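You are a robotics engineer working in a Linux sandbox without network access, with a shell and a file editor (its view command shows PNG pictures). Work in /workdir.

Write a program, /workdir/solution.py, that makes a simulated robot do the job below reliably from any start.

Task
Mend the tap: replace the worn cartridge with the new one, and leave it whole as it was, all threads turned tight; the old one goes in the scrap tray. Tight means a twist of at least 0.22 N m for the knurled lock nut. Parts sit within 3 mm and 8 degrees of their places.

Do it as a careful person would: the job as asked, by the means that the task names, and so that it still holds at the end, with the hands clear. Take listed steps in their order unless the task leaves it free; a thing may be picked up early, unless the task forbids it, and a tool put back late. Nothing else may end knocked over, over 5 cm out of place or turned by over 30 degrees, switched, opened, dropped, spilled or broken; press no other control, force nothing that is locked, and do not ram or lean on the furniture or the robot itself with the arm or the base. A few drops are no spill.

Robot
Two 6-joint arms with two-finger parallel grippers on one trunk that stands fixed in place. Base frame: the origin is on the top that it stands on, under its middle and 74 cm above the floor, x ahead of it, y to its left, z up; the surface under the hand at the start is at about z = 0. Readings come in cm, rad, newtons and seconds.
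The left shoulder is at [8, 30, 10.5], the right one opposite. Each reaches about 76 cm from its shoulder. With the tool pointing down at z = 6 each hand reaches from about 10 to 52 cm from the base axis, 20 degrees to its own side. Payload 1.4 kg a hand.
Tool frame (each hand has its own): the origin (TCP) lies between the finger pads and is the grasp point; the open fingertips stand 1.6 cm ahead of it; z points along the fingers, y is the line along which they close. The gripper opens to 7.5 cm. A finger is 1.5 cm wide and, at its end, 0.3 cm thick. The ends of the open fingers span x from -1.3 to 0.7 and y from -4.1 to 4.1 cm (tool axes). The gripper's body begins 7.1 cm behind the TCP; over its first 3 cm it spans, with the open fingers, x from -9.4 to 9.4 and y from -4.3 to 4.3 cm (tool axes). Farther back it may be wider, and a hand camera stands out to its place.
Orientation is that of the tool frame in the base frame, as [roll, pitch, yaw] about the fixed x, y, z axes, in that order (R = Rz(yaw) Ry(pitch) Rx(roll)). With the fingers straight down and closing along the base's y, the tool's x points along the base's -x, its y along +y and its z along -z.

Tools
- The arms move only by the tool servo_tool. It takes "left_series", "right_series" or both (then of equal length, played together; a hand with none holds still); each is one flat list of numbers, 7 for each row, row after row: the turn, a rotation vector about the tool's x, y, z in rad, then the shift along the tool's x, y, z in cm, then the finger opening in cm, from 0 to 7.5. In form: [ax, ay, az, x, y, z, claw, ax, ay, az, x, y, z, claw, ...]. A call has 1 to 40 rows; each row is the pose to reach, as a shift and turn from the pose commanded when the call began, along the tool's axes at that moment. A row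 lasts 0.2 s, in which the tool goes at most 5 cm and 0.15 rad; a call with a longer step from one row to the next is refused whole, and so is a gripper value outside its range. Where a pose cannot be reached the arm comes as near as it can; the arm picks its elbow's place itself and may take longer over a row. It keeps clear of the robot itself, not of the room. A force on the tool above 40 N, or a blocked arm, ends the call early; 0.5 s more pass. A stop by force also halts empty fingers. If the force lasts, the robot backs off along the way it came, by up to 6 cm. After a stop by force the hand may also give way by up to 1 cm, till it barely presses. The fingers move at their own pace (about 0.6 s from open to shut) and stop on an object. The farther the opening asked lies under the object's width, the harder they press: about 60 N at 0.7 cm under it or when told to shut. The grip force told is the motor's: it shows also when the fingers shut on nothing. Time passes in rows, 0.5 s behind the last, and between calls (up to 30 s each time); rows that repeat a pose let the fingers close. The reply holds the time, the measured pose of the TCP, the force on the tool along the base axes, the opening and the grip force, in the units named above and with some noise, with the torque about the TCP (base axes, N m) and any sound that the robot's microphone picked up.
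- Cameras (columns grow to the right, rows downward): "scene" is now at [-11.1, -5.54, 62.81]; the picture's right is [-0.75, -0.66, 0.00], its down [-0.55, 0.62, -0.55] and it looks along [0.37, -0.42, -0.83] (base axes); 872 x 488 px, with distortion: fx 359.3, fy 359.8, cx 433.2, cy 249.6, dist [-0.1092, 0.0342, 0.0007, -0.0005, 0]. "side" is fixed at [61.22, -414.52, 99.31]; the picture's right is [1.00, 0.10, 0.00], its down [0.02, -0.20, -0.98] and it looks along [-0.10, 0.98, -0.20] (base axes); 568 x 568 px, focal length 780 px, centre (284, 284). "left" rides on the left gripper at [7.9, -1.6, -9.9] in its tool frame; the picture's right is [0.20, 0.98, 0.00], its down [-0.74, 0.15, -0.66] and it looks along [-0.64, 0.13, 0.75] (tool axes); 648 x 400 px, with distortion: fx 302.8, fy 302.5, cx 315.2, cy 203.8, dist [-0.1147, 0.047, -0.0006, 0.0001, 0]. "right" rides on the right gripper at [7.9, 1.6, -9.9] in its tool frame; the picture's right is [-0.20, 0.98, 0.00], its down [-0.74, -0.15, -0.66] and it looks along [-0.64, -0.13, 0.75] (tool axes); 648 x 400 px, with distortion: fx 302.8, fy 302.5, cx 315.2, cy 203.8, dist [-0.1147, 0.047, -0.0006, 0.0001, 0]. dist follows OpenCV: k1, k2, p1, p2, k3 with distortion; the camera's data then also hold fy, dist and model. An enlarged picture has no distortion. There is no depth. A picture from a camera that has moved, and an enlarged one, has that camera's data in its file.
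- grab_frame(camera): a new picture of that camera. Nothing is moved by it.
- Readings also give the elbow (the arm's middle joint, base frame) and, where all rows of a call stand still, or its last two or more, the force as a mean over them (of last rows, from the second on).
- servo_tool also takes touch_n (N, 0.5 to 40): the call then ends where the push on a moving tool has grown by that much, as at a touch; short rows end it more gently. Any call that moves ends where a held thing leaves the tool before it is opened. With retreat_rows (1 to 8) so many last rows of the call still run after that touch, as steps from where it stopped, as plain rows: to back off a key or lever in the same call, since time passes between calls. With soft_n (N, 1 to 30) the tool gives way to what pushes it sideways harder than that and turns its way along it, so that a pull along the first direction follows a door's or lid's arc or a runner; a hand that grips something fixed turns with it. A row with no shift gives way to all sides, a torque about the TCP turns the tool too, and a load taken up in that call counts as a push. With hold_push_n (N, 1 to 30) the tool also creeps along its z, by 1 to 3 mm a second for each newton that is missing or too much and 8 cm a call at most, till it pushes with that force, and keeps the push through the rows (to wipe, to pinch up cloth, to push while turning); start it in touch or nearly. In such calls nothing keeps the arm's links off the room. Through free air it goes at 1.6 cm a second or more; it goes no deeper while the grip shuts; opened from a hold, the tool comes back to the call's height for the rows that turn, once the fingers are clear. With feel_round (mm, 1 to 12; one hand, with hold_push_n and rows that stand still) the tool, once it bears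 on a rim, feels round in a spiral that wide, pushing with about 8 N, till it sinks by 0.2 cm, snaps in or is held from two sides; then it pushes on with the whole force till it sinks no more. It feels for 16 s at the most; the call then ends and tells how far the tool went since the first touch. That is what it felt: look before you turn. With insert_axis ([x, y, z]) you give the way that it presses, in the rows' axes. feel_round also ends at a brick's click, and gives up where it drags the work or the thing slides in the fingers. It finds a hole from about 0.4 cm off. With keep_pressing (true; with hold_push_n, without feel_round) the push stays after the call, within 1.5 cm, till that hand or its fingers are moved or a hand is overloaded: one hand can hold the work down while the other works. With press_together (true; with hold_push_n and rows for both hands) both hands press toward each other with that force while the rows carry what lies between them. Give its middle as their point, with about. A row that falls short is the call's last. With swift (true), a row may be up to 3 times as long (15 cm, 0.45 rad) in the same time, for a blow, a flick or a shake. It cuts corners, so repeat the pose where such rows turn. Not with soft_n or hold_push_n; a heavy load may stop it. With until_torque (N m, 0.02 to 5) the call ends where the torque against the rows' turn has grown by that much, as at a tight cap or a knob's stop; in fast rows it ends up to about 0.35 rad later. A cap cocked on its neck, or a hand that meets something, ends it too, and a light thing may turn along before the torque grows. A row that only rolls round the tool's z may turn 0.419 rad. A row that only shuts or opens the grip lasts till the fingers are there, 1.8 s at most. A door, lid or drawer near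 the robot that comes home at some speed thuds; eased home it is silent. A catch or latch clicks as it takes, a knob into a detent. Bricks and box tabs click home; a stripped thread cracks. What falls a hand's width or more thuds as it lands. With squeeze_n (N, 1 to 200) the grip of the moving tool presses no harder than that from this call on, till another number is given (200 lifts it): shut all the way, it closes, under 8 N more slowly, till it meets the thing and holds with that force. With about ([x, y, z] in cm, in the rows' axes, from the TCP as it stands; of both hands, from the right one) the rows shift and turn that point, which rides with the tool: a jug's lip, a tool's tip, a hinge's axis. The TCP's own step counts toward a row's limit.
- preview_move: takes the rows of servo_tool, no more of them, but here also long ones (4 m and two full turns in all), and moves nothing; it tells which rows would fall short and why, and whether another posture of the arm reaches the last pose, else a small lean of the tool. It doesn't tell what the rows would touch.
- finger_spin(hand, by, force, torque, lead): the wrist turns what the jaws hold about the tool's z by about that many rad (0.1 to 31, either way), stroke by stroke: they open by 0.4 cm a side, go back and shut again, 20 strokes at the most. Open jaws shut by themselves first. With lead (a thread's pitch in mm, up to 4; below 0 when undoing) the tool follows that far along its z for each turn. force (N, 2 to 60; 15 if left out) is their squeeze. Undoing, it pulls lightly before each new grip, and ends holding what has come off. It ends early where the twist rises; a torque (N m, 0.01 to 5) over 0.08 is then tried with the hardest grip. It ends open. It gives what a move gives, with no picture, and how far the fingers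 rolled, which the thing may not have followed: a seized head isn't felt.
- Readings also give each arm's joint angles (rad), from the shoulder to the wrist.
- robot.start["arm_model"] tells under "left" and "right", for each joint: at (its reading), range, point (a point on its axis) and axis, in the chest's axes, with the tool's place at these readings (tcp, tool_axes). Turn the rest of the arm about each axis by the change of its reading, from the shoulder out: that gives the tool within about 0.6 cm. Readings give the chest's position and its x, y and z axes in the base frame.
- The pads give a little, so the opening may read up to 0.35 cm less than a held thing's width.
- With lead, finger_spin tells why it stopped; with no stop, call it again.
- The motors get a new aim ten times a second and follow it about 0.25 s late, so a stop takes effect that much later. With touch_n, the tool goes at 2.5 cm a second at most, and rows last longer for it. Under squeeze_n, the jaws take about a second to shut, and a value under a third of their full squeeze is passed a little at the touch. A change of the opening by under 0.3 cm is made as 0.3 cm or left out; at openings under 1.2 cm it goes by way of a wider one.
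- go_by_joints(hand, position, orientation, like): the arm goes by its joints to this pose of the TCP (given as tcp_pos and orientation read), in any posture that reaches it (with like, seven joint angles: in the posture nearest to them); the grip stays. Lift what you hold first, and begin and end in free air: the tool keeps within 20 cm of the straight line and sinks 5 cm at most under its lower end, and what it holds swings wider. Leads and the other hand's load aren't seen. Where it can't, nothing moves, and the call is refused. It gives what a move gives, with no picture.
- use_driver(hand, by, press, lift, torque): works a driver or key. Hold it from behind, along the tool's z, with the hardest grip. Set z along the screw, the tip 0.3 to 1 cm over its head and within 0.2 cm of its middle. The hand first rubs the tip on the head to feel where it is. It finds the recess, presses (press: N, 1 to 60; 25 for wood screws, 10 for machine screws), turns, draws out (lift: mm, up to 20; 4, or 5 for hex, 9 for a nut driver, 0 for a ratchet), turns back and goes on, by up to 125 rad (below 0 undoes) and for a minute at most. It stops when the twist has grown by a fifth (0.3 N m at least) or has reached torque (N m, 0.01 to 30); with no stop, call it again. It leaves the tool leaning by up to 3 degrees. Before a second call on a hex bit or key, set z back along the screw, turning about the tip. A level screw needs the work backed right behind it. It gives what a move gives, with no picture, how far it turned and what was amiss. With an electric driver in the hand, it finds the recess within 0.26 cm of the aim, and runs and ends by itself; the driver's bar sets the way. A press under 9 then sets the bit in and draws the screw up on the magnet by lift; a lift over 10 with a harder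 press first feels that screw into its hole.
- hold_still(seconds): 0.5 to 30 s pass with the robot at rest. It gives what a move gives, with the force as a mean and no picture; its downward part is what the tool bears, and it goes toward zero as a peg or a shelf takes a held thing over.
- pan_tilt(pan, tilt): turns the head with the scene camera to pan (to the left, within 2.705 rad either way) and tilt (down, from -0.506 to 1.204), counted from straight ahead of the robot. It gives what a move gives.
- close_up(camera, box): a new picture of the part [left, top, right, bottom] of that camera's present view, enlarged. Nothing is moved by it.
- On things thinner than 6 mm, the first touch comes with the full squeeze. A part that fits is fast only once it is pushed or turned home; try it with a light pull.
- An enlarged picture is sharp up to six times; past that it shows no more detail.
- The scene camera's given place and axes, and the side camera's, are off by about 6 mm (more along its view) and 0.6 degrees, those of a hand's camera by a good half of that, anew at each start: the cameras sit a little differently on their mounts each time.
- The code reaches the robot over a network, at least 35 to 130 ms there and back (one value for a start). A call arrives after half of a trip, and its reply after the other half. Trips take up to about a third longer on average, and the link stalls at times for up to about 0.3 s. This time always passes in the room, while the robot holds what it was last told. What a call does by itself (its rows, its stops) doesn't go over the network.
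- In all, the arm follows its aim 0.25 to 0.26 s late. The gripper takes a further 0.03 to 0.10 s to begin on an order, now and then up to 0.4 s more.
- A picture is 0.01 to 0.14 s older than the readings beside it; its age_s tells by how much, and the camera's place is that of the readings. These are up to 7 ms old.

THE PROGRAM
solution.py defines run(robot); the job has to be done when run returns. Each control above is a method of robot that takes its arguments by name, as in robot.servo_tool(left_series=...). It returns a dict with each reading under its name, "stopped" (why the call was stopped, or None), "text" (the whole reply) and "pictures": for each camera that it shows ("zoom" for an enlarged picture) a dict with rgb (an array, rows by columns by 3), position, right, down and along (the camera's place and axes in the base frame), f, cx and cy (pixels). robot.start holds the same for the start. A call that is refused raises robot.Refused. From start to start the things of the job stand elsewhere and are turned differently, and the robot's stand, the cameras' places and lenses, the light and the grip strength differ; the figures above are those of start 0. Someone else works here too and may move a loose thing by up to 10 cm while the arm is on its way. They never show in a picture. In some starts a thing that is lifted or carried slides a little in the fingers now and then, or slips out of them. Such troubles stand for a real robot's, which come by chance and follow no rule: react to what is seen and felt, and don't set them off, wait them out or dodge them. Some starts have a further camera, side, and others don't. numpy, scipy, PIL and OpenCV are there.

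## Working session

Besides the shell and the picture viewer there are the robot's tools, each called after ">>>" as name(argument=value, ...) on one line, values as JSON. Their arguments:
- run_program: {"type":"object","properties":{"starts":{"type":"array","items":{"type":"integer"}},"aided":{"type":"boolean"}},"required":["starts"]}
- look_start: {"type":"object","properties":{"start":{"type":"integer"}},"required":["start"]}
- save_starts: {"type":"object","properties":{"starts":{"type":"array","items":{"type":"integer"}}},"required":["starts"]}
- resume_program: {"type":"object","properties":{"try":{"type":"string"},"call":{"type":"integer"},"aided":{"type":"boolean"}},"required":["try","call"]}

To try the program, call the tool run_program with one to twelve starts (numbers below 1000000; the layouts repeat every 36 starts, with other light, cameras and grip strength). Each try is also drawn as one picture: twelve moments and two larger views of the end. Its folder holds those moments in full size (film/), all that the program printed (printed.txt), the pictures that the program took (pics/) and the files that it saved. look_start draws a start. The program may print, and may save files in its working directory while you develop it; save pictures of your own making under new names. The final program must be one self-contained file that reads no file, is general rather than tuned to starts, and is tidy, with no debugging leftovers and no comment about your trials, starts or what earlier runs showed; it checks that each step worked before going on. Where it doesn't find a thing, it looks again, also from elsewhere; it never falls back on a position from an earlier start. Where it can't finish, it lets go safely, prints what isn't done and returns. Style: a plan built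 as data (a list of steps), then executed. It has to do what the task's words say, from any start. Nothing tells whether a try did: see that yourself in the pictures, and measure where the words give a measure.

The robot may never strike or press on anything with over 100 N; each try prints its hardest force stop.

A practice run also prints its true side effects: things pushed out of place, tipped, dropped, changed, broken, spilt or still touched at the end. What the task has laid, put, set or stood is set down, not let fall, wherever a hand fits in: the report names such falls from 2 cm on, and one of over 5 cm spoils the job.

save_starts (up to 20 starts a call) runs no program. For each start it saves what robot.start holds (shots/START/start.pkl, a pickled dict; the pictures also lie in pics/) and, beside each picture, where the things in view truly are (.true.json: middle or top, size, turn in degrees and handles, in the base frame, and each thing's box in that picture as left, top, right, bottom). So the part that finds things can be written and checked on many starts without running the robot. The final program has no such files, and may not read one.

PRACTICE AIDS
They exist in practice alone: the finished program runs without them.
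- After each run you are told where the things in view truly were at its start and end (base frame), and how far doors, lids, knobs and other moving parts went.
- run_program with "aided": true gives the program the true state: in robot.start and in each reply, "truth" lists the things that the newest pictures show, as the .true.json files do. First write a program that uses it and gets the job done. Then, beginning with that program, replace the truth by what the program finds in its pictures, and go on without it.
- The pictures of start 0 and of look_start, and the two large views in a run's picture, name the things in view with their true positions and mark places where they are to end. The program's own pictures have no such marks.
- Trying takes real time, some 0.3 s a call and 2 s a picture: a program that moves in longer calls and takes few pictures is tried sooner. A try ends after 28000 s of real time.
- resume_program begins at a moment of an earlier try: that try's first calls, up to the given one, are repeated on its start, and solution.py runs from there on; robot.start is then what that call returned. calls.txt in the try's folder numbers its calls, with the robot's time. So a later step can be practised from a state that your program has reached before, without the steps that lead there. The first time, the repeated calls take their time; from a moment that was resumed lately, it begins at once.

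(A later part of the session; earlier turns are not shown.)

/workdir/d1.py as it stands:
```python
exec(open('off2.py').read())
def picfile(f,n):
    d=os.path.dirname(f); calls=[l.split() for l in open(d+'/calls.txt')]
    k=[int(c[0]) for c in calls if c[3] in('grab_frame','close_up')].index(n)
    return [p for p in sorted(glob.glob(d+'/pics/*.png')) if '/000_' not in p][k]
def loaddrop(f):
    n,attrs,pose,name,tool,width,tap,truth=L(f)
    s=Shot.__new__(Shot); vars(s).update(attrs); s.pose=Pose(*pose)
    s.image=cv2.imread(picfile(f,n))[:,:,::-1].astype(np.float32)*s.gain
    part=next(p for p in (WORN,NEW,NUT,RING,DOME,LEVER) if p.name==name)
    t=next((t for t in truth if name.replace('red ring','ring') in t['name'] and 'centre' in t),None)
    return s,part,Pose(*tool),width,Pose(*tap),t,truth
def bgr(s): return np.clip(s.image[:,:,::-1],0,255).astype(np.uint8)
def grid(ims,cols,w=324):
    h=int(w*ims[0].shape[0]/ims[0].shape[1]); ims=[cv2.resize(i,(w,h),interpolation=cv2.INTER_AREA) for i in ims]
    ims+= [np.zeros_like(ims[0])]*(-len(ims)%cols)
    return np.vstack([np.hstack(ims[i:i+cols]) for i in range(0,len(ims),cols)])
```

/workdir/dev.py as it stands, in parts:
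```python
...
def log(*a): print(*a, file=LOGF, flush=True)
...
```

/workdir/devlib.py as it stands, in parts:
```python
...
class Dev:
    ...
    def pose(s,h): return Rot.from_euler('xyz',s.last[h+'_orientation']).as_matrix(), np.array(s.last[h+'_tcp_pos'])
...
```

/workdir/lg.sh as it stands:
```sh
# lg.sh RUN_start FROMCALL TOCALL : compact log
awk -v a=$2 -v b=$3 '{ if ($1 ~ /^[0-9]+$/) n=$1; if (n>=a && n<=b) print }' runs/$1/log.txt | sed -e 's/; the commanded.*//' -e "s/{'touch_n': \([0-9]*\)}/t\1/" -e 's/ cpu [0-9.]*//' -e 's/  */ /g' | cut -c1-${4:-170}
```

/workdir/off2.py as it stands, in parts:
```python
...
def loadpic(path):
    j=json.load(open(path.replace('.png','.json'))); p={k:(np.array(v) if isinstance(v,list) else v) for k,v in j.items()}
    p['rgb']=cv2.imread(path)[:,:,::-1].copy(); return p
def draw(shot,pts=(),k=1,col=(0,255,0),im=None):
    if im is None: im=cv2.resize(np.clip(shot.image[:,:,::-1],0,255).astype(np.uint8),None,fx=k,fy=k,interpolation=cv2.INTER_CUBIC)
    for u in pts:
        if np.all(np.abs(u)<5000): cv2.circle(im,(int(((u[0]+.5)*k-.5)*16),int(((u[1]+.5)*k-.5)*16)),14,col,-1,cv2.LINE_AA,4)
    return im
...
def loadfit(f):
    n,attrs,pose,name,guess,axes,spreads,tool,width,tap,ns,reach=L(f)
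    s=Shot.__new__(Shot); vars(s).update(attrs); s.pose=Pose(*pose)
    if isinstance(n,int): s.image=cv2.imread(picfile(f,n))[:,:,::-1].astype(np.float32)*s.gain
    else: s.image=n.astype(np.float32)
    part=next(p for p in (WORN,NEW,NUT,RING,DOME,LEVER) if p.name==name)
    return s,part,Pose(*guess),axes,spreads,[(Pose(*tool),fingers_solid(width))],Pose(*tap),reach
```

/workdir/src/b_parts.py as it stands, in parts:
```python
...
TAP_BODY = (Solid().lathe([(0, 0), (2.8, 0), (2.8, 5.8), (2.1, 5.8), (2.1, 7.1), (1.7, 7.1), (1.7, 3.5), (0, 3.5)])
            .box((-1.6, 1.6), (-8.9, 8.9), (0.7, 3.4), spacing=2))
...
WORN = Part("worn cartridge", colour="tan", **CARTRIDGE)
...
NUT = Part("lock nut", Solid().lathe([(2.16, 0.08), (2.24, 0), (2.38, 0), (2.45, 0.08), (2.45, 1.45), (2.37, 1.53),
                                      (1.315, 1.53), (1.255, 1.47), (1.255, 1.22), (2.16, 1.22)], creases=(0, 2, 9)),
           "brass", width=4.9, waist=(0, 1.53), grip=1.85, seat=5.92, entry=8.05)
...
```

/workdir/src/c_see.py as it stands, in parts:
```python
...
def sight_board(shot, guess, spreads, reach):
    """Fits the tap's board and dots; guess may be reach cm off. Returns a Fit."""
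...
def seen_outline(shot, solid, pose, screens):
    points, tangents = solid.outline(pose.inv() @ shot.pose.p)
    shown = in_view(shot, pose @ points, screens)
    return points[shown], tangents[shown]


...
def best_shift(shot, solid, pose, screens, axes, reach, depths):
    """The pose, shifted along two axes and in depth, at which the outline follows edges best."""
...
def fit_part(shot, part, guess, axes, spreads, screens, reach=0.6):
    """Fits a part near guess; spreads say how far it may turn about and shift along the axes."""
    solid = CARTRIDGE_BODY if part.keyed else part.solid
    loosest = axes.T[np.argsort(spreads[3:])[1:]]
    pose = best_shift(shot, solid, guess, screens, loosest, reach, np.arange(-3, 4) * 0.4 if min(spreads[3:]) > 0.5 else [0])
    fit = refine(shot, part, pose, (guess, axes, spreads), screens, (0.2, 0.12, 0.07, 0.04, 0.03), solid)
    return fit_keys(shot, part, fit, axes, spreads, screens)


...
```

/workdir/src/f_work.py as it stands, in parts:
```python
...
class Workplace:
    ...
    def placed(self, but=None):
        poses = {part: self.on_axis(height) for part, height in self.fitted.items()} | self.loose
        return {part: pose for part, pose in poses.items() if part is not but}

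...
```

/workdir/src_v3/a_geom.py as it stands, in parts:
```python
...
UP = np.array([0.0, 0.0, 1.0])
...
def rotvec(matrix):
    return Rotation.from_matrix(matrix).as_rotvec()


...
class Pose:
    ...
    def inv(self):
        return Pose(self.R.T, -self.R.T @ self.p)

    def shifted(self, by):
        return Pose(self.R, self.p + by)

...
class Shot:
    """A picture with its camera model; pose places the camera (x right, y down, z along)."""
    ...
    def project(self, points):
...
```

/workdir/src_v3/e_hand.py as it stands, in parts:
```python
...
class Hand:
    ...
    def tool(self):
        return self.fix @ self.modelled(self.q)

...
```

```bash
cd /workdir && sh lg.sh 025_start1 91 125 150 | grep -v '^ [0-9]' | cut -c1-140; ls runs/025_start1/fit_09* runs/025_start1/fit_1[01]*.jpg | tr '\n' ' '
```

```text
92 t134 n19 [-3.88 3.92 7.4 ] yaw2.67 tilt [-0.4 -0.4] F [-1.5 -3.1 -1.4] Tz -0.02 w 5.46 0.0 
 fit#94 red ring sup 0.73 tap [-4.11 4.4 1.11] yaw 179.4 tilt 0.6 | tool [-0.4 -0.39 6.29] [-0.1 1.1] moved 0.43
 grasp red ring at [19.54 -5.5 2.86] swivel 1.63 lean [-0. -0.] grip angle 0
95 t136 n1 [-4. 4.2 7.36] yaw2.69 tilt [-0.3 -0.2] F [-1.1 -3.1 -1.6] Tz -0.08 w 5.46 0.0 
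96 t137 n4 [-4.09 4.51 6.48] yaw2.71 tilt [-0.2 0.1] F [1. 0.2 2.9] Tz -0.04 w 5.46 0.1 t11 
97 t140 n8 [-4.15 4.47 3.83] yaw2.71 tilt [-0.2 -0.1] F [-0.4 -1. 1.8] Tz -0.06 w 5.46 0.1 t11 
 fit#99 red ring sup 0.45 tap [-4.41 4.52 0.98] yaw 178.8 tilt 0.1 | tool [-0.25 0.05 2.85] [-0.2 0.3] moved 0.35
100 t142 n7 [-4.15 4.62 7.14] yaw2.72 tilt [-0.2 -0. ] F [ 0.9 0.3 -2.5] Tz -0.01 w 5.46 0.0 
101 t144 n11 [-3.77 1.58 16.05] yaw1.70 tilt [0.1 0.5] F [ 0.5 0.1 -0.5] Tz 0.06 w 7.5 0.2 
 sightings#103 red ring around [19.54 -5.5 0. ] reach 14 TRUE [19.2, -5.9, 1.3] yaw -59.0 tilt 0
104 t149 n11 [-6.47 3.03 16.05] yaw0.49 tilt [0. 0.2] F [1. 2.4 0.6] Tz 0.03 w 7.5 0.1 
 sightings#106 red ring around [19.77 -5.78 1.45] reach 3.5 TRUE [19.2, -5.9, 1.3] yaw -59.0 tilt 0
 bear_out True [19.7 -5.76 1.25] [-3.95 4.14 0.79] yaw -1.4 tilt 0.0 TRUE [19.2, -5.9, 1.3] yaw -59.0 tilt 0
 grasp red ring at [19.7 -5.76 2.54] swivel 1.63 lean [ 0. -0.] grip angle 0
107 t154 n19 [-3.92 4.12 7.52] yaw2.70 tilt [-0. 0.] F [0.2 0.8 1.5] Tz -0.03 w 5.38 0.1 
 fit#109 red ring sup 0.76 tap [-4.16 4.41 1.1 ] yaw 0.7 tilt 0.6 | tool [-0.34 -0.15 6.42] [-0.1 0.6] moved 0.46
 grasp red ring at [19.49 -5.5 2.85] swivel 1.23 lean [-0. -0.] grip angle 0
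110 t157 n5 [-4.17 4.59 7.37] yaw2.34 tilt [-0.1 0. ] F [-1.3 -5. -1.1] Tz 0.04 w 5.38 0.0 
111 t158 n4 [-4.21 4.43 6.42] yaw2.32 tilt [-0.1 -0.3] F [-0.7 -0.5 1.5] Tz 0.05 w 5.38 0.1 t11 
112 t160 n8 [-4.15 4.39 5.58] yaw2.31 tilt [-0.2 -0.5] F [-3.3 -3.4 -1.8] Tz -0.02 w 5.38 0.0 t11 row 6 : TOUCH
113 t162 n5 [-4.02 4.57 7.35] yaw2.31 tilt [0.3 0.7] F [2.2 4.9 0.3] Tz -0.02 w 5.38 0.0 
 grasp red ring at [19.15 -5.39 2.8 ] swivel -1.40 lean [ -0. -16.] grip angle 16
114 t167 n23 [-5.53 4.72 7.48] yaw-0.30 tilt [14.9 -4.3] F [ 0.7 -1.2 2.2] Tz 0.08 w 5.38 0.1 
 fit#116 red ring sup 0.84 tap [-4.3 4.45 1.15] yaw 6.1 tilt 0.5 | tool [0.49 0.08 6.43] [-15.4 -0.3] moved 0.15
 grasp red ring at [19.35 -5.46 2.9 ] swivel 1.22 lean [ 0. -0.] grip angle 0
117 t173 n23 [-4.35 4.26 7.5 ] yaw2.29 tilt [-0.3 0.4] F [0.1 0. 2.3] Tz -0.04 w 5.38 0.0 
 fit#119 red ring sup 0.75 tap [-4.2 4.35 1.14] yaw 10.6 tilt 0.8 | tool [ 0.09 -0.17 6.36] [-0. 0.6] moved 0.14
 grasp red ring at [19.46 -5.55 2.89] swivel 1.30 lean [ 0. -0.] grip angle 0
120 t175 n1 [-4.24 4.24 7.34] yaw2.36 tilt [-0.1 0.1] F [2. 3.9 1.8] Tz -0.05 w 5.38 0.1 
121 t176 n4 [-4.14 4.3 6.48] yaw2.39 tilt [-0.2 0.2] F [0. 0.2 2.2] Tz -0.05 w 5.38 0.0 t11 
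122 t178 n8 [-4.29 4.3 4.05] yaw2.39 tilt [-0.3 0. ] F [-0.5 0.3 3.5] Tz -0.01 w 5.38 0.1 t11 
 fit#124 red ring sup 0.76 tap [-4.19 4.4 1.13] yaw 9.5 tilt 0.3 | tool [ 0.02 -0.15 2.92] [-0.1 0.5] moved 0.05
125 t180 n3 [-4.41 4.42 3.54] yaw2.39 tilt [-0.7 0.1] F [-0.3 -1.4 -3.1] Tz -0.02 w 5.38 0.2 t8 row 3 : TOUCH
runs/025_start1/fit_094.jpg runs/025_start1/fit_094.pkl runs/025_start1/fit_099.jpg runs/025_start1/fit_099.pkl runs/025_start1/fit_109.jpg runs/025_start1/fit_116.jpg runs/025_start1/fit_119.jpg 
```

```bash
cd /workdir && grep -E 'DROP|MOVED|!!|sightings|bear_out|grasp|spot|^       ' runs/025_start3/log.txt | sed -e 's/ cpu [0-9.]*//' -e 's/  */ /g' | cut -c1-150 | sed -n '/DROP lever/,$p' | head -24; sed -n '/DROP lever/,$p' runs/025_start3/log.txt | grep -E '^[0-9]+ t|fit#' | sed -e 's/; the commanded.*//' -e 's/ cpu [0-9.]*//' -e 's/  */ /g' | cut -c1-140 | sed -n '8,40p'
```

```text
 DROP lever from [12.14 -1.88 8.11] yaw 74.7 tilt 0.7 [ 35.35 -11.74 8.11]
!! TROUBLE the lever slipped out of the fingers
 sightings#361 lever around [ 34.35 -15.06 0. ] reach 14 TRUE [30.3, -16.1, 1.4] yaw -179.0 tilt 175
 0.79 [ 30.03 -16.03 1.27] tilt 175 | 0.61 [ 30.02 -16.06 2.4 ] tilt 1 | 0.51 [ 29.56 -13.92 3.02] tilt 90 | 0.40 [ 29.06 -13.87 2.47] tilt 93
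 sightings#364 lever around [ 30.03 -16.03 1.27] reach 3.5 TRUE [30.3, -16.1, 1.4] yaw -179.0 tilt 175
 0.89 [ 30.05 -16.09 1.28] tilt 175 | 0.78 [ 27.78 -15.28 1.18] tilt 175 | 0.76 [ 28.88 -15.91 1.26] tilt 174 | 0.75 [ 29.08 -15.96 1.26] tilt 175
 bear_out True [ 30.03 -16.03 1.27] [ 6.76 -2.49 2.86] yaw -89.2 tilt 175.0 TRUE [30.3, -16.1, 1.4] yaw -179.0 tilt 175
 grasp lever at [ 30.45 -12.43 3.2 ] swivel -0.82 lean [ 5. 31.] grip angle 148
 sightings#371 lever around [ 30.03 -16.03 0. ] reach 14 TRUE [30.3, -16.1, 1.4] yaw -179.0 tilt 175
 0.87 [ 30.11 -15.91 1.04] tilt 175 | 0.48 [ 29.81 -15.57 1.44] tilt 2 | 0.52 [ 29.98 -16. 1.85] tilt 36 | 0.43 [ 28.58 -16.5 4.36] tilt 88
 sightings#374 lever around [ 30.11 -15.91 1.04] reach 3.5 TRUE [30.3, -16.1, 1.4] yaw -179.0 tilt 175
 0.88 [ 30.07 -16.09 1.26] tilt 175 | 0.77 [ 32.36 -15.25 1.2 ] tilt 175 | 0.75 [ 27.8 -15.27 1.16] tilt 175 | 0.73 [ 29.12 -15.96 1.23] tilt 175
 bear_out True [ 30.11 -15.91 1.04] [ 6.87 -2.37 2.65] yaw -89.7 tilt 175.4 TRUE [30.3, -16.1, 1.4] yaw -179.0 tilt 175
 grasp lever at [ 30.55 -12.32 2.99] swivel -0.83 lean [ 4. 31.] grip angle 148
 sightings#381 lever around [ 30.11 -15.91 0. ] reach 14 TRUE [30.3, -16.1, 1.4] yaw -179.0 tilt 175
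 0.89 [ 30.08 -15.87 1.08] tilt 175 | 0.55 [ 29.75 -15.4 1.58] tilt 2 | 0.53 [ 29.88 -16.01 2.17] tilt 42 | 0.38 [ 28.31 -16.38 4.38] tilt 91
 sightings#384 lever around [ 30.08 -15.87 1.08] reach 3.5 TRUE [30.3, -16.1, 1.4] yaw -179.0 tilt 175
 0.88 [ 30.04 -16.09 1.26] tilt 175 | 0.76 [ 32.27 -15.31 1.2 ] tilt 175 | 0.71 [ 28.84 -15.89 1.25] tilt 175 | 0.71 [ 31.27 -15.87 1.25] tilt 175
 bear_out True [ 30.08 -15.87 1.08] [ 6.82 -2.33 2.69] yaw -89.5 tilt 175.3 TRUE [30.3, -16.1, 1.4] yaw -179.0 tilt 175
 grasp lever at [ 30.51 -12.28 3.03] swivel -0.83 lean [ 4. 31.] grip angle 148
 sightings#391 lever around [ 30.08 -15.87 0. ] reach 14 TRUE [30.3, -16.1, 1.4] yaw -179.0 tilt 175
 0.88 [ 30.08 -15.89 1.08] tilt 175 | 0.52 [ 29.78 -15.43 1.49] tilt 1 | 0.51 [ 30.05 -16.13 1.4 ] tilt 35 | 0.44 [ 29.9 -16.26 0.3 ] tilt 9
 sightings#394 lever around [ 30.08 -15.89 1.08] reach 3.5 TRUE [30.3, -16.1, 1.4] yaw -179.0 tilt 175
 0.88 [ 30.02 -16.11 1.24] tilt 175 | 0.76 [ 27.76 -15.3 1.15] tilt 175 | 0.71 [ 28.85 -15.92 1.23] tilt 175 | 0.70 [ 28.98 -15.96 1.23] tilt 175
 fit#367 lever sup 0.36 tap [ 6.57 -2.11 3.84] yaw -89.1 tilt 176.0 | tool [1.08 0.01 4.24] [-25.8 -1.9] moved 1.07
 fit#368 lever sup 0.35 tap [ 6.64 -1.51 3.98] yaw -89.1 tilt 172.5 | tool [1.21 0.61 4.12] [-25.2 -5.4] moved 1.49
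369 t585 n14 [ 5.49 -8.97 15.96] yaw1.12 tilt [ 0. -0.8] F [ 0.3 -0.2 -1.7] Tz -0.05 w 7.49 0.1 
372 t593 n11 [ 3.96 -5.98 15.99] yaw-0.05 tilt [ 0.2 -0.4] F [3.5 3.3 1.9] Tz 0.06 w 7.49 0.0 
375 t597 n8 [ 9.35 -2.51 7.21] yaw-0.23 tilt [-25.3 4.3] F [-2.2 -0.7 1.5] Tz 0.05 w 6.2 0.0 
 fit#377 lever sup 0.24 tap [ 6.81 -2.1 3.3 ] yaw -90.6 tilt 173.3 | tool [ 0.54 -0.05 4.65] [-25.2 -5. ] moved 0.70
 fit#378 lever sup 0.38 tap [ 6.74 -1.44 4.1 ] yaw -89.0 tilt 171.8 | tool [1.11 0.54 4.01] [-23. -6.] moved 1.72
379 t601 n14 [ 5.57 -8.77 15.97] yaw1.12 tilt [-0.1 -0.6] F [2.2 2.5 2.8] Tz -0.07 w 7.49 0.0 
382 t610 n11 [ 3.91 -5.82 15.96] yaw-0.05 tilt [-0.1 -0.4] F [1.7 2.4 1.7] Tz 0.05 w 7.49 0.0 
385 t613 n8 [ 9.38 -2.48 7.27] yaw-0.22 tilt [-25.2 4.1] F [-6. -2.1 -0.8] Tz 0.0 w 6.2 0.0 
 fit#387 lever sup 0.31 tap [ 6.82 -1.45 3.57] yaw -89.6 tilt 170.7 | tool [0.8 0.56 4.52] [-22.6 -7.2] moved 1.25
 fit#388 lever sup 0.36 tap [ 6.82 -1.39 4.19] yaw -88.9 tilt 170.6 | tool [1.09 0.6 3.96] [-21.4 -6.7] moved 1.78
389 t617 n14 [ 5.49 -8.88 15.94] yaw1.12 tilt [-0.2 -0.5] F [4.9 2.5 2.2] Tz -0.06 w 7.49 0.0 
392 t626 n11 [ 3.82 -5.88 15.89] yaw-0.05 tilt [-0.1 -0.4] F [ 0.3 0.1 -0.9] Tz 0.01 w 7.49 0.1 
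395 t629 n8 [ 9.24 -2.42 7.14] yaw-0.22 tilt [-25.5 4.1] F [-1.6 -0.6 1.5] Tz 0.0 w 6.17 0.0 
 fit#397 lever sup 0.31 tap [ 6.8 -1.43 3.66] yaw -89.4 tilt 171.1 | tool [0.77 0.54 4.27] [-22.8 -6.5] moved 1.34
 fit#398 lever sup 0.35 tap [ 6.82 -1.4 4.02] yaw -88.9 tilt 170.0 | tool [0.92 0.56 3.94] [-21.6 -7.1] moved 1.63
399 t633 n14 [ 5.51 -8.85 16.05] yaw1.12 tilt [-0.2 -0.6] F [3.8 2.9 2.7] Tz -0.06 w 7.49 0.0 
402 t642 n11 [ 3.87 -5.86 15.93] yaw-0.05 tilt [-0.1 -0.5] F [-0.6 -0.3 -1.9] Tz 0.04 w 7.49 0.1 
405 t646 n8 [ 9.21 -2.66 7.28] yaw-0.23 tilt [-25.4 4.3] F [-6. -2.3 -1.5] Tz 0.02 w 6.17 0.0 
 fit#407 lever sup 0.31 tap [ 6.88 -1.46 3.7 ] yaw -89.7 tilt 170.6 | tool [0.67 0.75 4.33] [-21.7 -6.6] moved 1.38
 fit#408 lever sup 0.38 tap [ 6.89 -1.51 4.12] yaw -89.0 tilt 170.2 | tool [0.84 0.69 3.94] [-20.4 -6.2] moved 1.69
409 t650 n14 [ 5.52 -8.86 16.01] yaw1.12 tilt [-0.3 -0.6] F [4.4 2. 3.3] Tz -0.06 w 7.46 0.1 
412 t658 n11 [ 3.83 -5.8 16.01] yaw-0.05 tilt [-0.2 -0.4] F [2.2 0.6 0.2] Tz 0.04 w 7.46 0.1 
415 t662 n8 [ 9.34 -2.51 7.14] yaw-0.22 tilt [-25.4 4.2] F [-6.2 -2.4 0.2] Tz -0.04 w 6.17 0.1 
 fit#417 lever sup 0.28 tap [ 6.48 -2.54 1.82] yaw -87.8 tilt 177.0 | tool [ 0.09 -0.5 6.03] [-27.5 -0.5] moved 0.95
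 fit#418 lever sup 0.37 tap [ 6.77 -1.43 4.16] yaw -88.9 tilt 171.5 | tool [1.12 0.57 3.89] [-22.6 -6. ] moved 1.73
419 t666 n14 [ 5.59 -8.69 16.01] yaw1.12 tilt [-0.1 -0.5] F [3.8 2. 2.8] Tz -0.08 w 7.46 0.1 
422 t675 n11 [ 3.9 -5.87 15.93] yaw-0.05 tilt [-0.4 -0.3] F [4.2 2.3 2.1] Tz 0.02 w 7.46 0.0 
425 t679 n8 [ 9.31 -2.62 7.17] yaw-0.22 tilt [-25.4 4.3] F [-6.5 -1.6 -0.9] Tz 0.03 w 6.2 0.1 
 fit#427 lever sup 0.34 tap [ 6.86 -1.46 3.89] yaw -89.7 tilt 171.7 | tool [0.9 0.68 4.1 ] [-22.2 -5.8] moved 1.49
 fit#428 lever sup 0.30 tap [ 6.87 -1.59 3.69] yaw -89.5 tilt 170.2 | tool [0.78 0.56 4.27] [-22. -7.3] moved 1.24
429 t683 n14 [ 5.68 -8.73 16.03] yaw1.12 tilt [-0.1 -0.8] F [4.5 3.2 1.9] Tz -0.06 w 7.49 0.1 
```

```bash
cd /workdir && python3 - <<'E'
exec(open('d1.py').read())
fs=['runs/025_start3/seek_364_0.jpg','runs/025_start3/fit_367.jpg','runs/025_start3/fit_417.jpg','runs/025_start1/seek_091_0.jpg','runs/025_start1/fit_094.jpg','runs/025_start1/fit_099.jpg']
cv2.imwrite('view/a.jpg',grid([cv2.imread(f) for f in fs],3,480))
E
```

```text
(no output)
```

View /workdir/view/a.jpg

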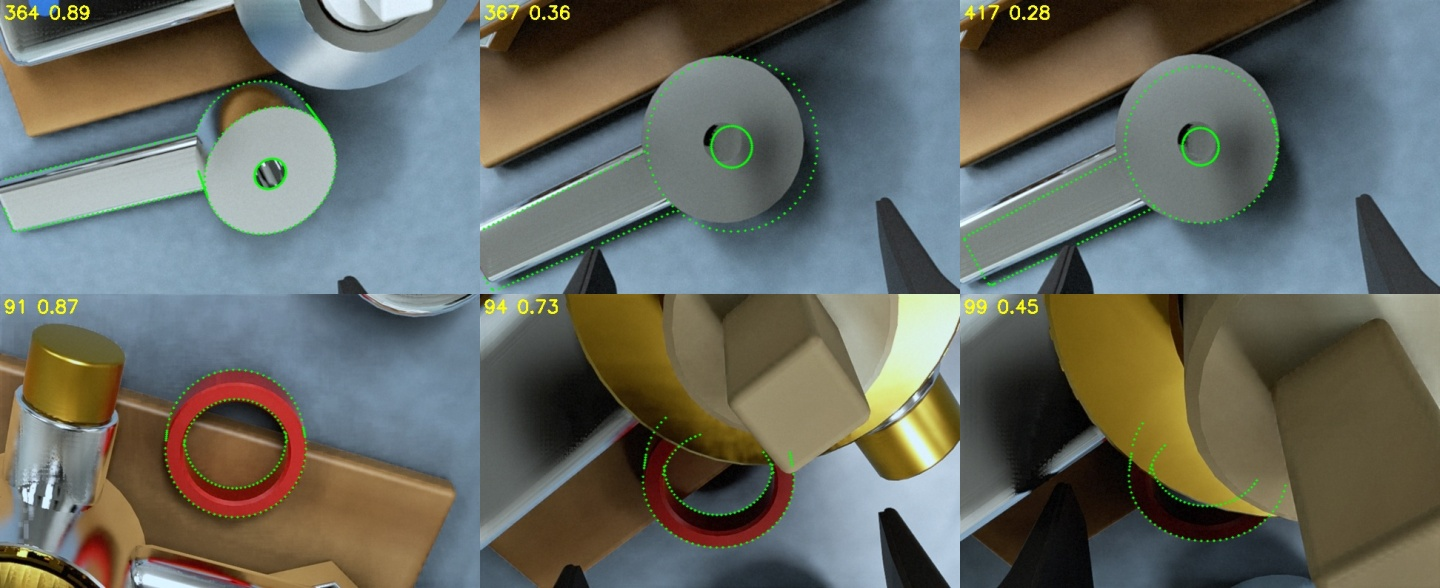

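```bash
cd /workdir && sh lg.sh 025_start1 126 345 150 | grep -E 'grasp|TOUCH|squeeze|fit#' | sed -e 's/red ring//' -e 's/| tool.*//' -e 's/tilt \[[^]]*\] //' | cut -c1-100 | grep -vE 'fit#.*sup 0.[6-9]' | awk '/grasp/{g=$0; next} {if(g) print g; g=""; print}' | head -50
```

```text
 grasp  at [19.08 -5.44 2.72] swivel -1.39 lean [ -0. -16.] grip angle 16
132 t192 n8 [-5.07 4.51 4.79] yaw-0.29 F [-4.3 -4.4 0.2] Tz -0.03 w 5.38 0.1 t11 row 7 : TOUCH
 grasp  at [19.79 -5.71 2.74] swivel 1.98 lean [ 0. -12.] grip angle 12
140 t206 n8 [-3.35 4.18 4.96] yaw3.06 F [-2.6 -3.9 -1.5] Tz -0.02 w 5.38 0.0 t11 row 7 : TOUCH
 grasp  at [19.42 -5.52 2.81] swivel 1.63 lean [-0. -0.] grip angle 0
 fit#149  sup 0.49 tap [-4.34 4.49 0.93] yaw 5.2 tilt 0.0 
 grasp  at [19.43 -5.47 2.8 ] swivel 1.23 lean [ 0. -0.] grip angle 0
162 t236 n8 [-4.15 4.39 5.54] yaw2.32 F [-2.1 -4.5 -1.2] Tz 0.03 w 5.38 0.0 t11 row 6 : TOUCH
 grasp  at [19.76 -5.62 2.78] swivel 1.99 lean [ 0. -12.] grip angle 12
175 t253 n8 [-3.47 4.2 5.01] yaw3.07 F [-2.3 -1.3 -1.8] Tz -0.03 w 5.38 0.0 t11 row 7 : TOUCH
 grasp  at [19.03 -6.03 2.74] swivel -0.26 lean [ 0. -32.] grip angle 32
182 t264 n8 [-6.07 2.21 5.48] yaw0.83 F [0.7 3.1 1.8] Tz -0.02 w 5.38 0.0 t11 row 4 : TOUCH
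 grasp  at [18.98 -5.12 2.85] swivel -1.89 lean [ 0. -28.] grip angle 28
192 t278 n3 [-5.17 5.03 3.28] yaw-0.74 F [-2. -4.1 -0.6] Tz 0.01 w 5.38 0.1 t8 row 3 : TOUCH
 grasp  at [19.38 -5.78 2.69] swivel 0.83 lean [ 0. -0.] grip angle 0
207 t304 n8 [-4.09 4. 5.49] yaw1.91 F [-3.4 -4.8 -0.7] Tz 0.03 w 5.38 0.0 t11 row 6 : TOUCH
 grasp  at [19.24 -5.8 2.72] swivel -0.54 lean [-0. -8.] grip angle 8
214 t314 n8 [-4.83 4.81 5.2 ] yaw0.54 F [-0.1 2.8 -1.9] Tz 0.05 w 5.38 0.1 t11 row 6 : TOUCH
 grasp  at [19.88 -5.8 2.71] swivel 1.62 lean [ 0. -24.] grip angle 24
 fit#221  sup 0.00 tap [-4.23 3.15 1.9 ] yaw -176.2 tilt 0.0 
 fit#222  sup 0.00 tap [-5.54 1.85 1.9 ] yaw -176.2 tilt 0.0 
 grasp  at [19.08 -5.44 2.75] swivel -1.37 lean [ 0. -16.] grip angle 16
234 t339 n8 [-5.04 4.51 4.81] yaw-0.27 F [-3.8 0. 1.5] Tz -0.1 w 5.38 0.0 t11 row 7 : TOUCH
 grasp  at [19.88 -5.77 2.69] swivel 1.59 lean [ -0. -24.] grip angle 24
 fit#239  sup 0.00 tap [-4.22 3.19 1.87] yaw 176.5 tilt 0.0 
 fit#240  sup 0.00 tap [-5.52 1.89 1.87] yaw 176.5 tilt 0.0 
 grasp  at [19.92 -5.95 2.6 ] swivel 1.53 lean [ 0. -24.] grip angle 24
 fit#255  sup 0.00 tap [-4.2 3. 1.79] yaw -175.5 tilt 0.0 
 fit#256  sup 0.00 tap [-5.5 1.7 1.79] yaw -175.5 tilt 0.0 
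 grasp  at [18.63 -5.5 2.77] swivel -0.88 lean [ -0. -36.] grip angle 36
268 t381 n8 [-6.39 4.28 4.82] yaw0.24 F [-0.5 0.4 -2.6] Tz -0.03 w 5.4 0.2 t11 row 6 : TOUCH
 grasp  at [18.97 -6. 2.74] swivel -0.31 lean [ -0. -32.] grip angle 32
275 t390 n8 [-5.74 2.9 5.52] yaw0.78 F [0.6 2.8 0.4] Tz -0.06 w 5.4 0.1 t11 row 4 : TOUCH
 grasp  at [19.92 -5.75 2.81] swivel 1.60 lean [ -0. -24.] grip angle 24
 fit#279  sup 0.00 tap [-4.18 3.19 1.99] yaw -9.0 tilt 0.0 
 fit#280  sup 0.00 tap [-5.49 1.9 1.99] yaw -9.0 tilt 0.0 
 grasp  at [20.17 -5.97 2.43] swivel 1.64 lean [ 0. -24.] grip angle 24
 fit#289  sup 0.00 tap [-3.94 2.99 1.62] yaw 178.2 tilt 0.0 
 fit#290  sup 0.00 tap [-5.25 1.69 1.62] yaw 178.2 tilt 0.0 
 grasp  at [20.15 -5.98 2.45] swivel 1.63 lean [ -0. -24.] grip angle 24
 fit#299  sup 0.00 tap [-3.95 2.97 1.64] yaw 178.0 tilt 0.0 
 fit#300  sup 0.00 tap [-5.26 1.67 1.64] yaw 178.0 tilt 0.0 
 grasp  at [19.7 -6.05 2.67] swivel 1.06 lean [ -0. -20.] grip angle 20
315 t442 n8 [-3.6 2.71 5.52] yaw2.14 F [-0.6 -0.9 0.7] Tz -0.02 w 5.43 0.1 t11 row 5 : TOUCH
 grasp  at [19.93 -5.92 2.62] swivel 1.59 lean [ 0. -24.] grip angle 24
 fit#319  sup 0.00 tap [-4.17 3.04 1.81] yaw -177.9 tilt 0.0 
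 fit#320  sup 0.00 tap [-5.48 1.74 1.81] yaw -177.9 tilt 0.0 
 grasp  at [19.91 -5.74 2.74] swivel 1.57 lean [ 0. -24.] grip angle 24
 fit#332  sup 0.00 tap [-4.19 3.22 1.92] yaw -178.7 tilt 0.0 
 fit#333  sup 0.00 tap [-5.49 1.92 1.92] yaw -178.7 tilt 0.0 
```

```bash
cd /workdir && for s in 0 3 4 5 19; do echo "--- $s"; grep -E 'DROP|MOVED|!!|bear_out|grasp|spot|^==' runs/025_start$s/log.txt | sed -e 's/ cpu [0-9.]*//' -e 's/  */ /g' -e 's/ real [0-9]*//' | awk '/^==/{if(d)print; d=0} /DROP/{d=1} {if(d)print}' | grep -v '!! TROUBLE.*slipped' | awk '/grasp/{g=$0; next} {if(g) print g; g=""; print}' | cut -c1-130 | head -32; done
```

```text
--- 0
 DROP dome from [ 8.78 -0.22 8.77] yaw 30.8 tilt 0.4 [32.35 -9.49 8.77]
== 4 put the dome aside 1 call 47
 DROP worn cartridge from [ 4.77 -7.89 8.81] yaw -6.1 tilt 0.3 [ 28.32 -17.16 8.81]
 MOVED#162 chrome dome cover [35.6, -10.4, 1.7] -> [36.1, -9.5, 1.7] 35.0 0
== 10 put the worn cartridge in the scrap tray 1 call 165
--- 3
 DROP dome from [-10.8 -0.62 9.57] yaw 7.5 tilt 0.2 [ 12.41 -10.53 9.57]
== 4 put the dome aside 1 call 48
 DROP lock nut from [-7.64 14.15 9.11] yaw -41.9 tilt 0.9 [15.54 4.24 9.11]
== 8 put the lock nut aside 1 call 122
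 DROP lever from [12.14 -1.88 8.11] yaw 74.7 tilt 0.7 [ 35.35 -11.74 8.11]
== 15 press on the lever 1 call 358
--- 4
 DROP new cartridge from [ 1.37 -0.08 8.89] yaw 6.9 tilt 0.7 [ 24.77 -19.81 8.89]
== 11 put in the new cartridge 1 call 164
 DROP red ring from [ 2.41 15.07 8.42] yaw 49.4 tilt 1.4 [25.83 -4.66 8.42]
== 13 put on the red ring 1 call 302
--- 5
 DROP lock nut from [ 1.3 8.18 10.41] yaw -20.8 tilt 1.0 [ 24.68 -11.43 10.41]
 MOVED#124 red heat limit ring [34.2, -9.9, 0.5] -> [42.5, -18.9, 0.5] -57.0 0
 MOVED#124 tap lever [34.4, -22.3, 1.9] -> [34.2, -23.1, 1.9] -21.0 0
== 8 put the lock nut aside 1 call 127
 DROP red ring from [ 0.24 0.13 12.95] yaw -82.1 tilt 0.6 [ 23.64 -19.49 12.95]
== 13 put on the red ring 1 call 332
 DROP dome from [-1.58 7.46 10.73] yaw 18.6 tilt 0.6 [ 21.8 -12.16 10.73]
== 14 press on the dome 1 call 462
--- 19
 DROP dome from [ 7.8 -10.62 9.67] yaw -23.6 tilt 0.2 [ 30.1 -19.63 9.67]
== 4 put the dome aside 1 call 47
 DROP worn cartridge from [ 8.15 -15.28 8.73] yaw -18.5 tilt 0.5 [ 30.42 -24.29 8.73]
== 10 put the worn cartridge in the scrap tray 1 call 166
 DROP dome from [ 7.91 -10.86 8.37] yaw 14.6 tilt 0.1 [ 30.21 -19.87 8.37]
== 14 press on the dome 1 call 386
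```

```bash
cd /workdir && cat > t1.py <<'E'
exec(open('d1.py').read())
d='runs/025_start1'
calls={int(l.split()[0]):l.split()[3] for l in open(d+'/calls.txt')}
for f in sorted(glob.glob(d+'/fit_*.pkl')):
    n=int(f[-7:-4])
    if n<90 or n>240 or calls[n-1]!='grab_frame': continue
    z,part,guess,axes,spreads,screens,tap,reach=loadfit(f)
    s=Shot(loadpic(picfile(f,n-1)),z.gain).placed(z.pose)
    fit=sight_board(s,tap,[0.03]*3+[0.7]*3,1.0)
    corr=tap@fit.pose.inv()
    ff=fit_part(z,part,guess,axes,spreads,screens+[(tap,TAP_BODY),(tap.shifted(3.6*UP),WORN.solid),(tap.shifted(5.92*UP),NUT.solid)],reach)
    print(n,f'{fit.support:.2f}',np.degrees(rotvec(corr.R)).round(1),'ring',f'{ff.support:.2f}',(tap.inv()@ff.pose).p.round(2),'->',(tap.inv()@corr@ff.pose).p.round(2), 'sd',np.sqrt(np.diag(np.linalg.inv(fit.information)))[3:].round(2))
E
python3 t1.py
```

```text
94 0.32 [-0.8  0.5  0.3] ring 0.73 [-4.11  4.4   1.11] -> [-4.28  4.07  0.8 ] sd [0.09 0.17 0.26]
99 0.27 [-0.8  0.4  0. ] ring 0.45 [-4.41  4.52  0.98] -> [-4.42  4.23  0.55] sd [0.16 0.3  0.37]
109 0.33 [-0.8  0.5  0.2] ring 0.76 [-4.16  4.41  1.1 ] -> [-4.28  4.05  0.82] sd [0.09 0.16 0.25]
116 0.45 [-0.9  0.6  0.2] ring 0.84 [-4.3   4.45  1.15] -> [-4.32  4.08  0.86] sd [0.05 0.01 0.03]
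119 0.35 [-0.8  0.5  0.2] ring 0.75 [-4.2   4.35  1.14] -> [-4.28  4.01  0.86] sd [0.02 0.05 0.07]
124 0.11 [-0.7  0.1  0.2] ring 0.76 [-4.19  4.4   1.13] -> [-4.28  4.    0.8 ] sd [0.04 0.16 0.08]
129 0.46 [-0.8  0.2  0.2] ring 0.85 [-4.24  4.37  1.02] -> [-4.26  4.06  0.77] sd [0.03 0.01 0.03]
137 0.34 [-0.5  0.3  0.1] ring 0.93 [-4.13  4.22  1.01] -> [-4.27  4.05  0.81] sd [0.04 0.04 0.07]
144 0.35 [-0.6  0.6  0.1] ring 0.72 [-4.23  4.39  1.06] -> [-4.3   4.05  0.79] sd [0.02 0.05 0.07]
149 0.27 [-0.8  0.3  0.1] ring 0.49 [-4.34  4.49  0.93] -> [-4.44  4.28  0.46] sd [0.11 0.22 0.27]
159 0.37 [-0.7  0.6  0.2] ring 0.74 [-4.22  4.43  1.05] -> [-4.3   4.09  0.76] sd [0.02 0.04 0.06]
166 0.34 [-0.6  0.1  0.3] ring 0.88 [-4.2   4.23  0.99] -> [-4.26  4.08  0.81] sd [0.04 0.04 0.07]
169 0.31 [-0.7  0.2  0.3] ring 0.77 [-4.22  4.32  1.08] -> [-4.29  4.04  0.81] sd [0.03 0.08 0.11]
172 0.34 [-0.7  0.1  0.3] ring 0.89 [-4.16  4.31  1.04] -> [-4.27  4.04  0.82] sd [0.04 0.03 0.06]
179 0.33 [-0.8  0.1  1.2] ring 0.70 [-4.16  4.38  1.17] -> [-4.2   4.02  0.77] sd [0.07 0.01 0.02]
186 0.39 [-1.   0.1  0.1] ring 0.80 [-4.24  4.36  1.24] -> [-4.3   4.11  0.84] sd [0.03 0.02 0.03]
191 0.06 [-0.8  0.6  0. ] ring 0.72 [-4.23  4.31  1.14] -> [-4.25  4.09  0.82] sd [0.28 0.21 0.19]
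197 0.10 [-0.4  0.1  0.5] ring 0.92 [-4.16  4.27  0.99] -> [-4.25  4.03  0.84] sd [0.03 0.39 0.09]
200 0.45 [-0.4  0.1  0.4] ring 0.87 [-4.31  4.44  1.14] -> [-4.41  4.05  0.99] sd [0.05 0.01 0.03]
203 0.68 [-0.4 -0.   0.4] ring 0.81 [-4.28  4.12  0.94] -> [-4.33  4.    0.78] sd [0.02 0.01 0.02]
211 0.69 [-0.3 -0.1  0.5] ring 0.85 [-4.26  4.19  0.96] -> [-4.33  4.01  0.8 ] sd [0.01 0.01 0.02]
218 0.32 [-0.6 -0.5  0.1] ring 0.77 [-4.25  4.34  1.07] -> [-4.29  4.16  0.65] sd [0.02 0.06 0.07]
221 0.28 [-0.3  0.4  0.4] ring 0.00 [-4.23  3.15  1.9 ] -> [-4.29  3.13  1.74] sd [0.14 0.18 0.18]
231 0.45 [-0.9  0.2  0.1] ring 0.83 [-4.23  4.37  1.05] -> [-4.25  4.05  0.76] sd [0.04 0.01 0.03]
239 0.28 [-0.2  0.3  0.4] ring 0.00 [-4.22  3.19  1.87] -> [-4.22  3.04  1.81] sd [0.27 0.38 0.34]
```

```bash
cd /workdir && cat > dl.sh <<'E'
# dl.sh RUN_start [maxlines] : what happened after each drop
awk '/^==/{if($2!=st)d=0; st=$2} /DROP/{d=1} {if(d)print}' runs/$1/log.txt | grep -E 'DROP|MOVED|!!|bear_out|grasp|spot|TOUCH|sup 0.[0-5]|TRUTH' | grep -vE '!! TROUBLE.*slipped|touch_n.: (6|20)' | sed -e 's/ cpu [0-9.]*//' -e 's/  */ /g' -e 's/| tool.*//' -e 's/; the commanded.*//' -e 's/tilt \[[^]]*\] //' -e 's/ Tz.*touch_n.: / t/' -e 's/\(worn cartridge\|new cartridge\|red ring\|lock nut\) \(at\|sup\)/\2/' | awk '/grasp/{g=$0; next} /fit#/{split($1,a,"#"); if(a[2]==l)next; l=a[2]} {if(g) print g; g=""; print}' | cut -c1-125 | head -${2:-40}
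E
sh dl.sh 025_start0; echo; sh dl.sh 025_start5
```

```text
 DROP dome from [ 8.78 -0.22 8.77] yaw 30.8 tilt 0.4 [32.35 -9.49 8.77]
 bear_out True [31.45 -9.94 1.7 ] [ 7.88 -0.67 0.08] yaw -1.3 tilt 0.0 TRUE [31.4, -10.6, 1.7] yaw -72.0 tilt 0
 grasp dome at [31.33 -9.86 2.04] swivel -0.51 lean [-0. -0.] grip angle 0
 spot dome at [35.5 -9.5 0. ] r 36 swivel 1.20 lean [-0. -0.] part tilt 0 room 3.0
 TRUTH dome TRUE [35.6, -10.4, 1.7] yaw 24.0 tilt 0
 DROP worn cartridge from [ 4.77 -7.89 8.81] yaw -6.1 tilt 0.3 [ 28.32 -17.16 8.81]
 MOVED#162 chrome dome cover [35.6, -10.4, 1.7] -> [36.1, -9.5, 1.7] 35.0 0
 bear_out True [ 32.78 -14.5 1.57] [ 5.52 -6.05 1.57] yaw 12.4 tilt 89.9 TRUE [32.7, -15.0, 1.8] yaw -77.0 tilt 90
 grasp at [ 34.44 -14.79 2.61] swivel -0.25 lean [-32. 14.] grip angle 76
 fit#174 sup 0.33 tap [ 5.32 -6.57 1.54] yaw 10.6 tilt 90.0 
 fit#175 sup 0.45 tap [ 5.09 -5.44 0.79] yaw 22.0 tilt 95.0 
 bear_out True [ 32.84 -14.63 1.46] [ 5.58 -6.19 1.47] yaw 12.8 tilt 90.2 TRUE [32.7, -15.0, 1.8] yaw -77.0 tilt 90
 grasp at [ 34.5 -14.93 2.48] swivel -0.24 lean [-33. 14.] grip angle 76
 fit#184 sup 0.39 tap [ 5.35 -5.28 0.71] yaw 6.0 tilt 86.8 
 fit#185 sup 0.45 tap [ 5.09 -5.35 0.78] yaw 23.9 tilt 96.2 
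 bear_out True [ 32.72 -14.49 1.49] [ 5.46 -6.06 1.48] yaw 12.7 tilt 89.9 TRUE [32.7, -15.0, 1.8] yaw -77.0 tilt 90
 grasp at [ 34.37 -14.74 2.54] swivel -0.25 lean [-30. 14.] grip angle 76
 fit#194 sup 0.47 tap [ 5.09 -5.64 1.12] yaw 23.4 tilt 95.6 
 fit#195 sup 0.31 tap [ 5.28 -6.87 2.29] yaw -170.4 tilt 92.2 
 bear_out True [ 32.82 -14.63 1.48] [ 5.56 -6.19 1.49] yaw 12.9 tilt 90.2 TRUE [32.7, -15.0, 1.8] yaw -77.0 tilt 90
 grasp at [ 34.48 -14.93 2.49] swivel -0.24 lean [-33. 14.] grip angle 76
 fit#208 sup 0.36 tap [ 5.35 -6.78 1.88] yaw -170.2 tilt 92.1 
 fit#209 sup 0.32 tap [ 5.39 -6.52 1.39] yaw 7.6 tilt 89.2 
 bear_out True [ 32.74 -14.48 1.51] [ 5.48 -6.04 1.49] yaw 12.3 tilt 89.7 TRUE [32.7, -15.0, 1.8] yaw -77.0 tilt 90
 grasp at [ 34.39 -14.79 2.53] swivel -0.24 lean [-33. 13.] grip angle 76
 fit#218 sup 0.53 tap [ 5.09 -5.73 1.32] yaw 23.8 tilt 95.2 
 fit#219 sup 0.35 tap [ 5.25 -6.95 2.33] yaw 19.1 tilt 92.1 
!! TROUBLE the worn cartridge can't be picked up
 bear_out True [ 32.77 -14.51 1.52] [ 5.51 -6.07 1.5 ] yaw 12.4 tilt 89.7 TRUE [32.7, -15.0, 1.8] yaw -77.0 tilt 90
 grasp at [ 34.41 -14.77 2.57] swivel -0.24 lean [-30. 13.] grip angle 76
 fit#228 sup 0.46 tap [ 5.21 -5.52 0.89] yaw 24.3 tilt 96.4 
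 fit#229 sup 0.50 tap [ 5.1 -5.68 1.12] yaw 24.4 tilt 96.1 
 bear_out True [ 32.82 -14.65 1.46] [ 5.55 -6.21 1.47] yaw 12.8 tilt 90.2 TRUE [32.7, -15.0, 1.8] yaw -77.0 tilt 90
 grasp at [ 34.48 -14.95 2.48] swivel -0.24 lean [-32. 14.] grip angle 76
 fit#238 sup 0.45 tap [ 5.23 -5.54 0.89] yaw 27.3 tilt 96.7 
 fit#239 sup 0.51 tap [ 5.16 -6.32 2.1 ] yaw 15.6 tilt 90.9 
 bear_out True [ 32.81 -14.61 1.44] [ 5.55 -6.18 1.45] yaw 12.9 tilt 90.2 TRUE [32.7, -15.0, 1.8] yaw -77.0 tilt 90
 grasp at [ 34.48 -14.91 2.46] swivel -0.24 lean [-32. 14.] grip angle 76
 fit#248 sup 0.47 tap [ 5.17 -5.52 0.84] yaw 21.4 tilt 94.6 
 fit#249 sup 0.44 tap [ 5.12 -5.43 0.68] yaw 20.7 tilt 94.1 

 DROP lock nut from [ 1.3 8.18 10.41] yaw -20.8 tilt 1.0 [ 24.68 -11.43 10.41]
 MOVED#124 red heat limit ring [34.2, -9.9, 0.5] -> [42.5, -18.9, 0.5] -57.0 0
 MOVED#124 tap lever [34.4, -22.3, 1.9] -> [34.2, -23.1, 1.9] -21.0 0
 bear_out True [ 35.89 -13.29 0.79] [12.48 6.26 1.56] yaw -2.1 tilt 176.8 TRUE [36.0, -13.8, 0.8] yaw 49.0 tilt 180
 grasp at [ 35.61 -12.65 2.25] swivel 1.23 lean [ 1. 31.] grip angle 148
 fit#148 sup 0.50 tap [12.57 6.74 2.98] yaw -2.7 tilt 169.2 
 spot at [28. -5. 0.] r 33 swivel -1.50 lean [ -0. -56.] part tilt 90 room 1.0
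 fit#152 sup 0.46 tap [ 4.13 15.19 10.75] yaw 153.8 tilt 93.0 
 MOVED#156 knurled lock nut [28.5, -5.7, 2.5] -> [29.0, -4.8, 2.4] -128.0 90
 MOVED#157 knurled lock nut [29.0, -4.8, 2.4] -> [29.2, -4.3, 2.4] -124.0 90
 fit#159 sup 0.21 tap [ 3.82 15.71 2.85] yaw 144.2 tilt 91.6 
 grasp at [29.14 -4.01 3.32] swivel -1.41 lean [ 2. 34.] grip angle 56
 spot at [28. -5. 0.] r 33 swivel -0.30 lean [ -1. -50.] part tilt 6 room 1.1
 TRUTH lock nut TRUE [28.7, -5.3, 0.8] yaw -133.0 tilt 0
 DROP red ring from [ 0.24 0.13 12.95] yaw -82.1 tilt 0.6 [ 23.64 -19.49 12.95]
 fit#335 sup 0.36 tap [0.2 0.07 7.91] yaw 0.7 tilt 1.9 
 bear_out False TRUE [23.8, -19.9, 9.1] yaw -133.0 tilt 31
 bear_out True [ 23.87 -19.64 8.66] [ 0.2 -0.07 8.28] yaw -132.5 tilt 35.7 TRUE [23.8, -19.9, 9.1] yaw -133.0 tilt 31
 grasp at [ 24.08 -19.48 10.33] swivel -0.30 lean [ 0. 23.] grip angle 8
 spot at [ 29.5 -36.5 0. ] r 25 swivel 0.30 lean [ 0. -5.] part tilt 6 room 3.6
 grasp at [ 29.13 -36.37 1.86] swivel -1.99 lean [-0. -0.] grip angle 0
438 t652 n18 [-0.04 0.07 9.09] yaw0.06 F [-3.5 -2. -0.7] t9} row 18 : TOUCH
 TRUTH red ring TRUE [23.5, -20.0, 7.9] yaw -14.0 tilt 0
 DROP dome from [-1.58 7.46 10.73] yaw 18.6 tilt 0.6 [ 21.8 -12.16 10.73]
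 bear_out True [16.68 -8.63 1.86] [-6.69 10.97 3.48] yaw 2.5 tilt 179.0 TRUE [16.9, -9.2, 1.7] yaw -148.0 tilt 180
 grasp dome at [16.69 -8.16 3.49] swivel 0.43 lean [-1. 35.] grip angle 144
 spot dome at [ 34. -12.5 0. ] r 33 swivel 1.50 lean [ 2. -54.] part tilt 90 room 1.6
 fit#494 dome sup 0.44 tap [10.5 7.3 2.36] yaw 91.6 tilt 91.3 
 grasp dome at [ 34.05 -11.64 3.85] swivel 1.47 lean [-2. 38.] grip angle 52
 spot dome at [ 28. -42.5 0. ] r 26 swivel 0.00 lean [ -1. -46.] part tilt 6 room 3.6
 grasp dome at [ 28.47 -42.58 2.11] swivel 1.56 lean [-0. -0.] grip angle 0
547 t787 n15 [-0.04 0.02 7.93] yaw0.05 F [-4.6 -1.1 1.1] t9} row 15 : TOUCH
 TRUTH dome TRUE [23.5, -20.0, 7.5] yaw -21.0 tilt 0
```

```bash
cd /workdir && python3 - <<'E'
def rep(a,b):
    global s
    assert s.count(a)==1,a
    s=s.replace(a,b)
p='src/c_see.py'; s=open(p).read()
rep('''    loosest = axes.T[np.argsort(spreads[3:])[1:]]
    pose = best_shift(shot, solid, guess, screens, loosest, reach, np.arange(-3, 4) * 0.4 if min(spreads[3:]) > 0.5 else [0])
''','''    free = min(spreads[3:]) > 0.5
    loosest = shot.pose.R.T[:2] if free else axes.T[np.argsort(spreads[3:])[1:]]
    pose = best_shift(shot, solid, guess, screens, loosest, reach, np.arange(-3, 4) * 0.4 if free else [0])
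''')
open(p,'w').write(s)
E
cat > t2.py <<'E'
exec(open('d1.py').read())
for d,ns in (('runs/025_start3',(367,377,387,417)),('runs/025_start0',(174,184,194,208,218)),('runs/025_start5',(159,494)),('runs/023_start14',(320,325)),('runs/023_start19',(287,292))):
  for n in ns:
    z,part,guess,axes,spreads,screens,tap,reach=loadfit(f'{d}/fit_{n:03d}.pkl')
    ff=fit_part(z,part,guess,axes,spreads,screens+[(tap,TAP_BODY)],reach)
    print(n,part.name,f'{ff.support:.2f}',(ff.pose.p-guess.p).round(2),np.degrees(ff.pose.tilt).round(0))
E
python3 t2.py
```

```text
367 lever 0.84 [-0.42  0.07  0.13] 175.0
377 lever 0.84 [-0.54  0.    0.35] 176.0
387 lever 0.85 [-0.47 -0.07  0.32] 175.0
417 lever 0.84 [-0.47 -0.03  0.29] 172.0
174 worn cartridge 0.61 [-0.57  0.19 -0.14] 91.0
184 worn cartridge 0.62 [-0.64  0.35  0.  ] 91.0
194 worn cartridge 0.62 [-0.45  0.19 -0.04] 91.0
208 worn cartridge 0.59 [-0.55  0.35 -0.06] 91.0
218 worn cartridge 0.61 [-0.49  0.19 -0.  ] 91.0
159 lock nut 0.20 [-0.15  0.52  0.07] 91.0
494 dome 0.84 [ 0.63 -0.02  0.01] 90.0
320 lever 0.79 [ 0.08  0.14 -0.07] 0.0
325 lever 0.88 [-0.07  0.09  0.06] 1.0
287 dome 0.90 [-0.07 -0.19 -0.07] 1.0
292 dome 0.88 [ 0.05  0.04 -0.1 ] 1.0
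```

```bash
cd /workdir && cat > t2.py <<'E'
exec(open('d1.py').read())
ims=[]
for d,ns in (('runs/025_start0',(174,208)),('runs/025_start5',(159,148,152,335))):
  for n in ns:
    z,part,guess,axes,spreads,screens,tap,reach=loadfit(f'{d}/fit_{n:03d}.pkl')
    screens=screens+[(tap,TAP_BODY)]
    ff=fit_part(z,part,guess,axes,spreads,screens,reach)
    ims.append(draw(z,z.project(ff.pose@seen_outline(z,part.solid,ff.pose,screens)[0])))
    cv2.putText(ims[-1],f'{n} {ff.support:.2f}',(5,25),0,.8,(0,255,255),2)
cv2.imwrite('view/a.jpg',grid(ims,3,480))
E
python3 t2.py
```

```text
(no output)
```

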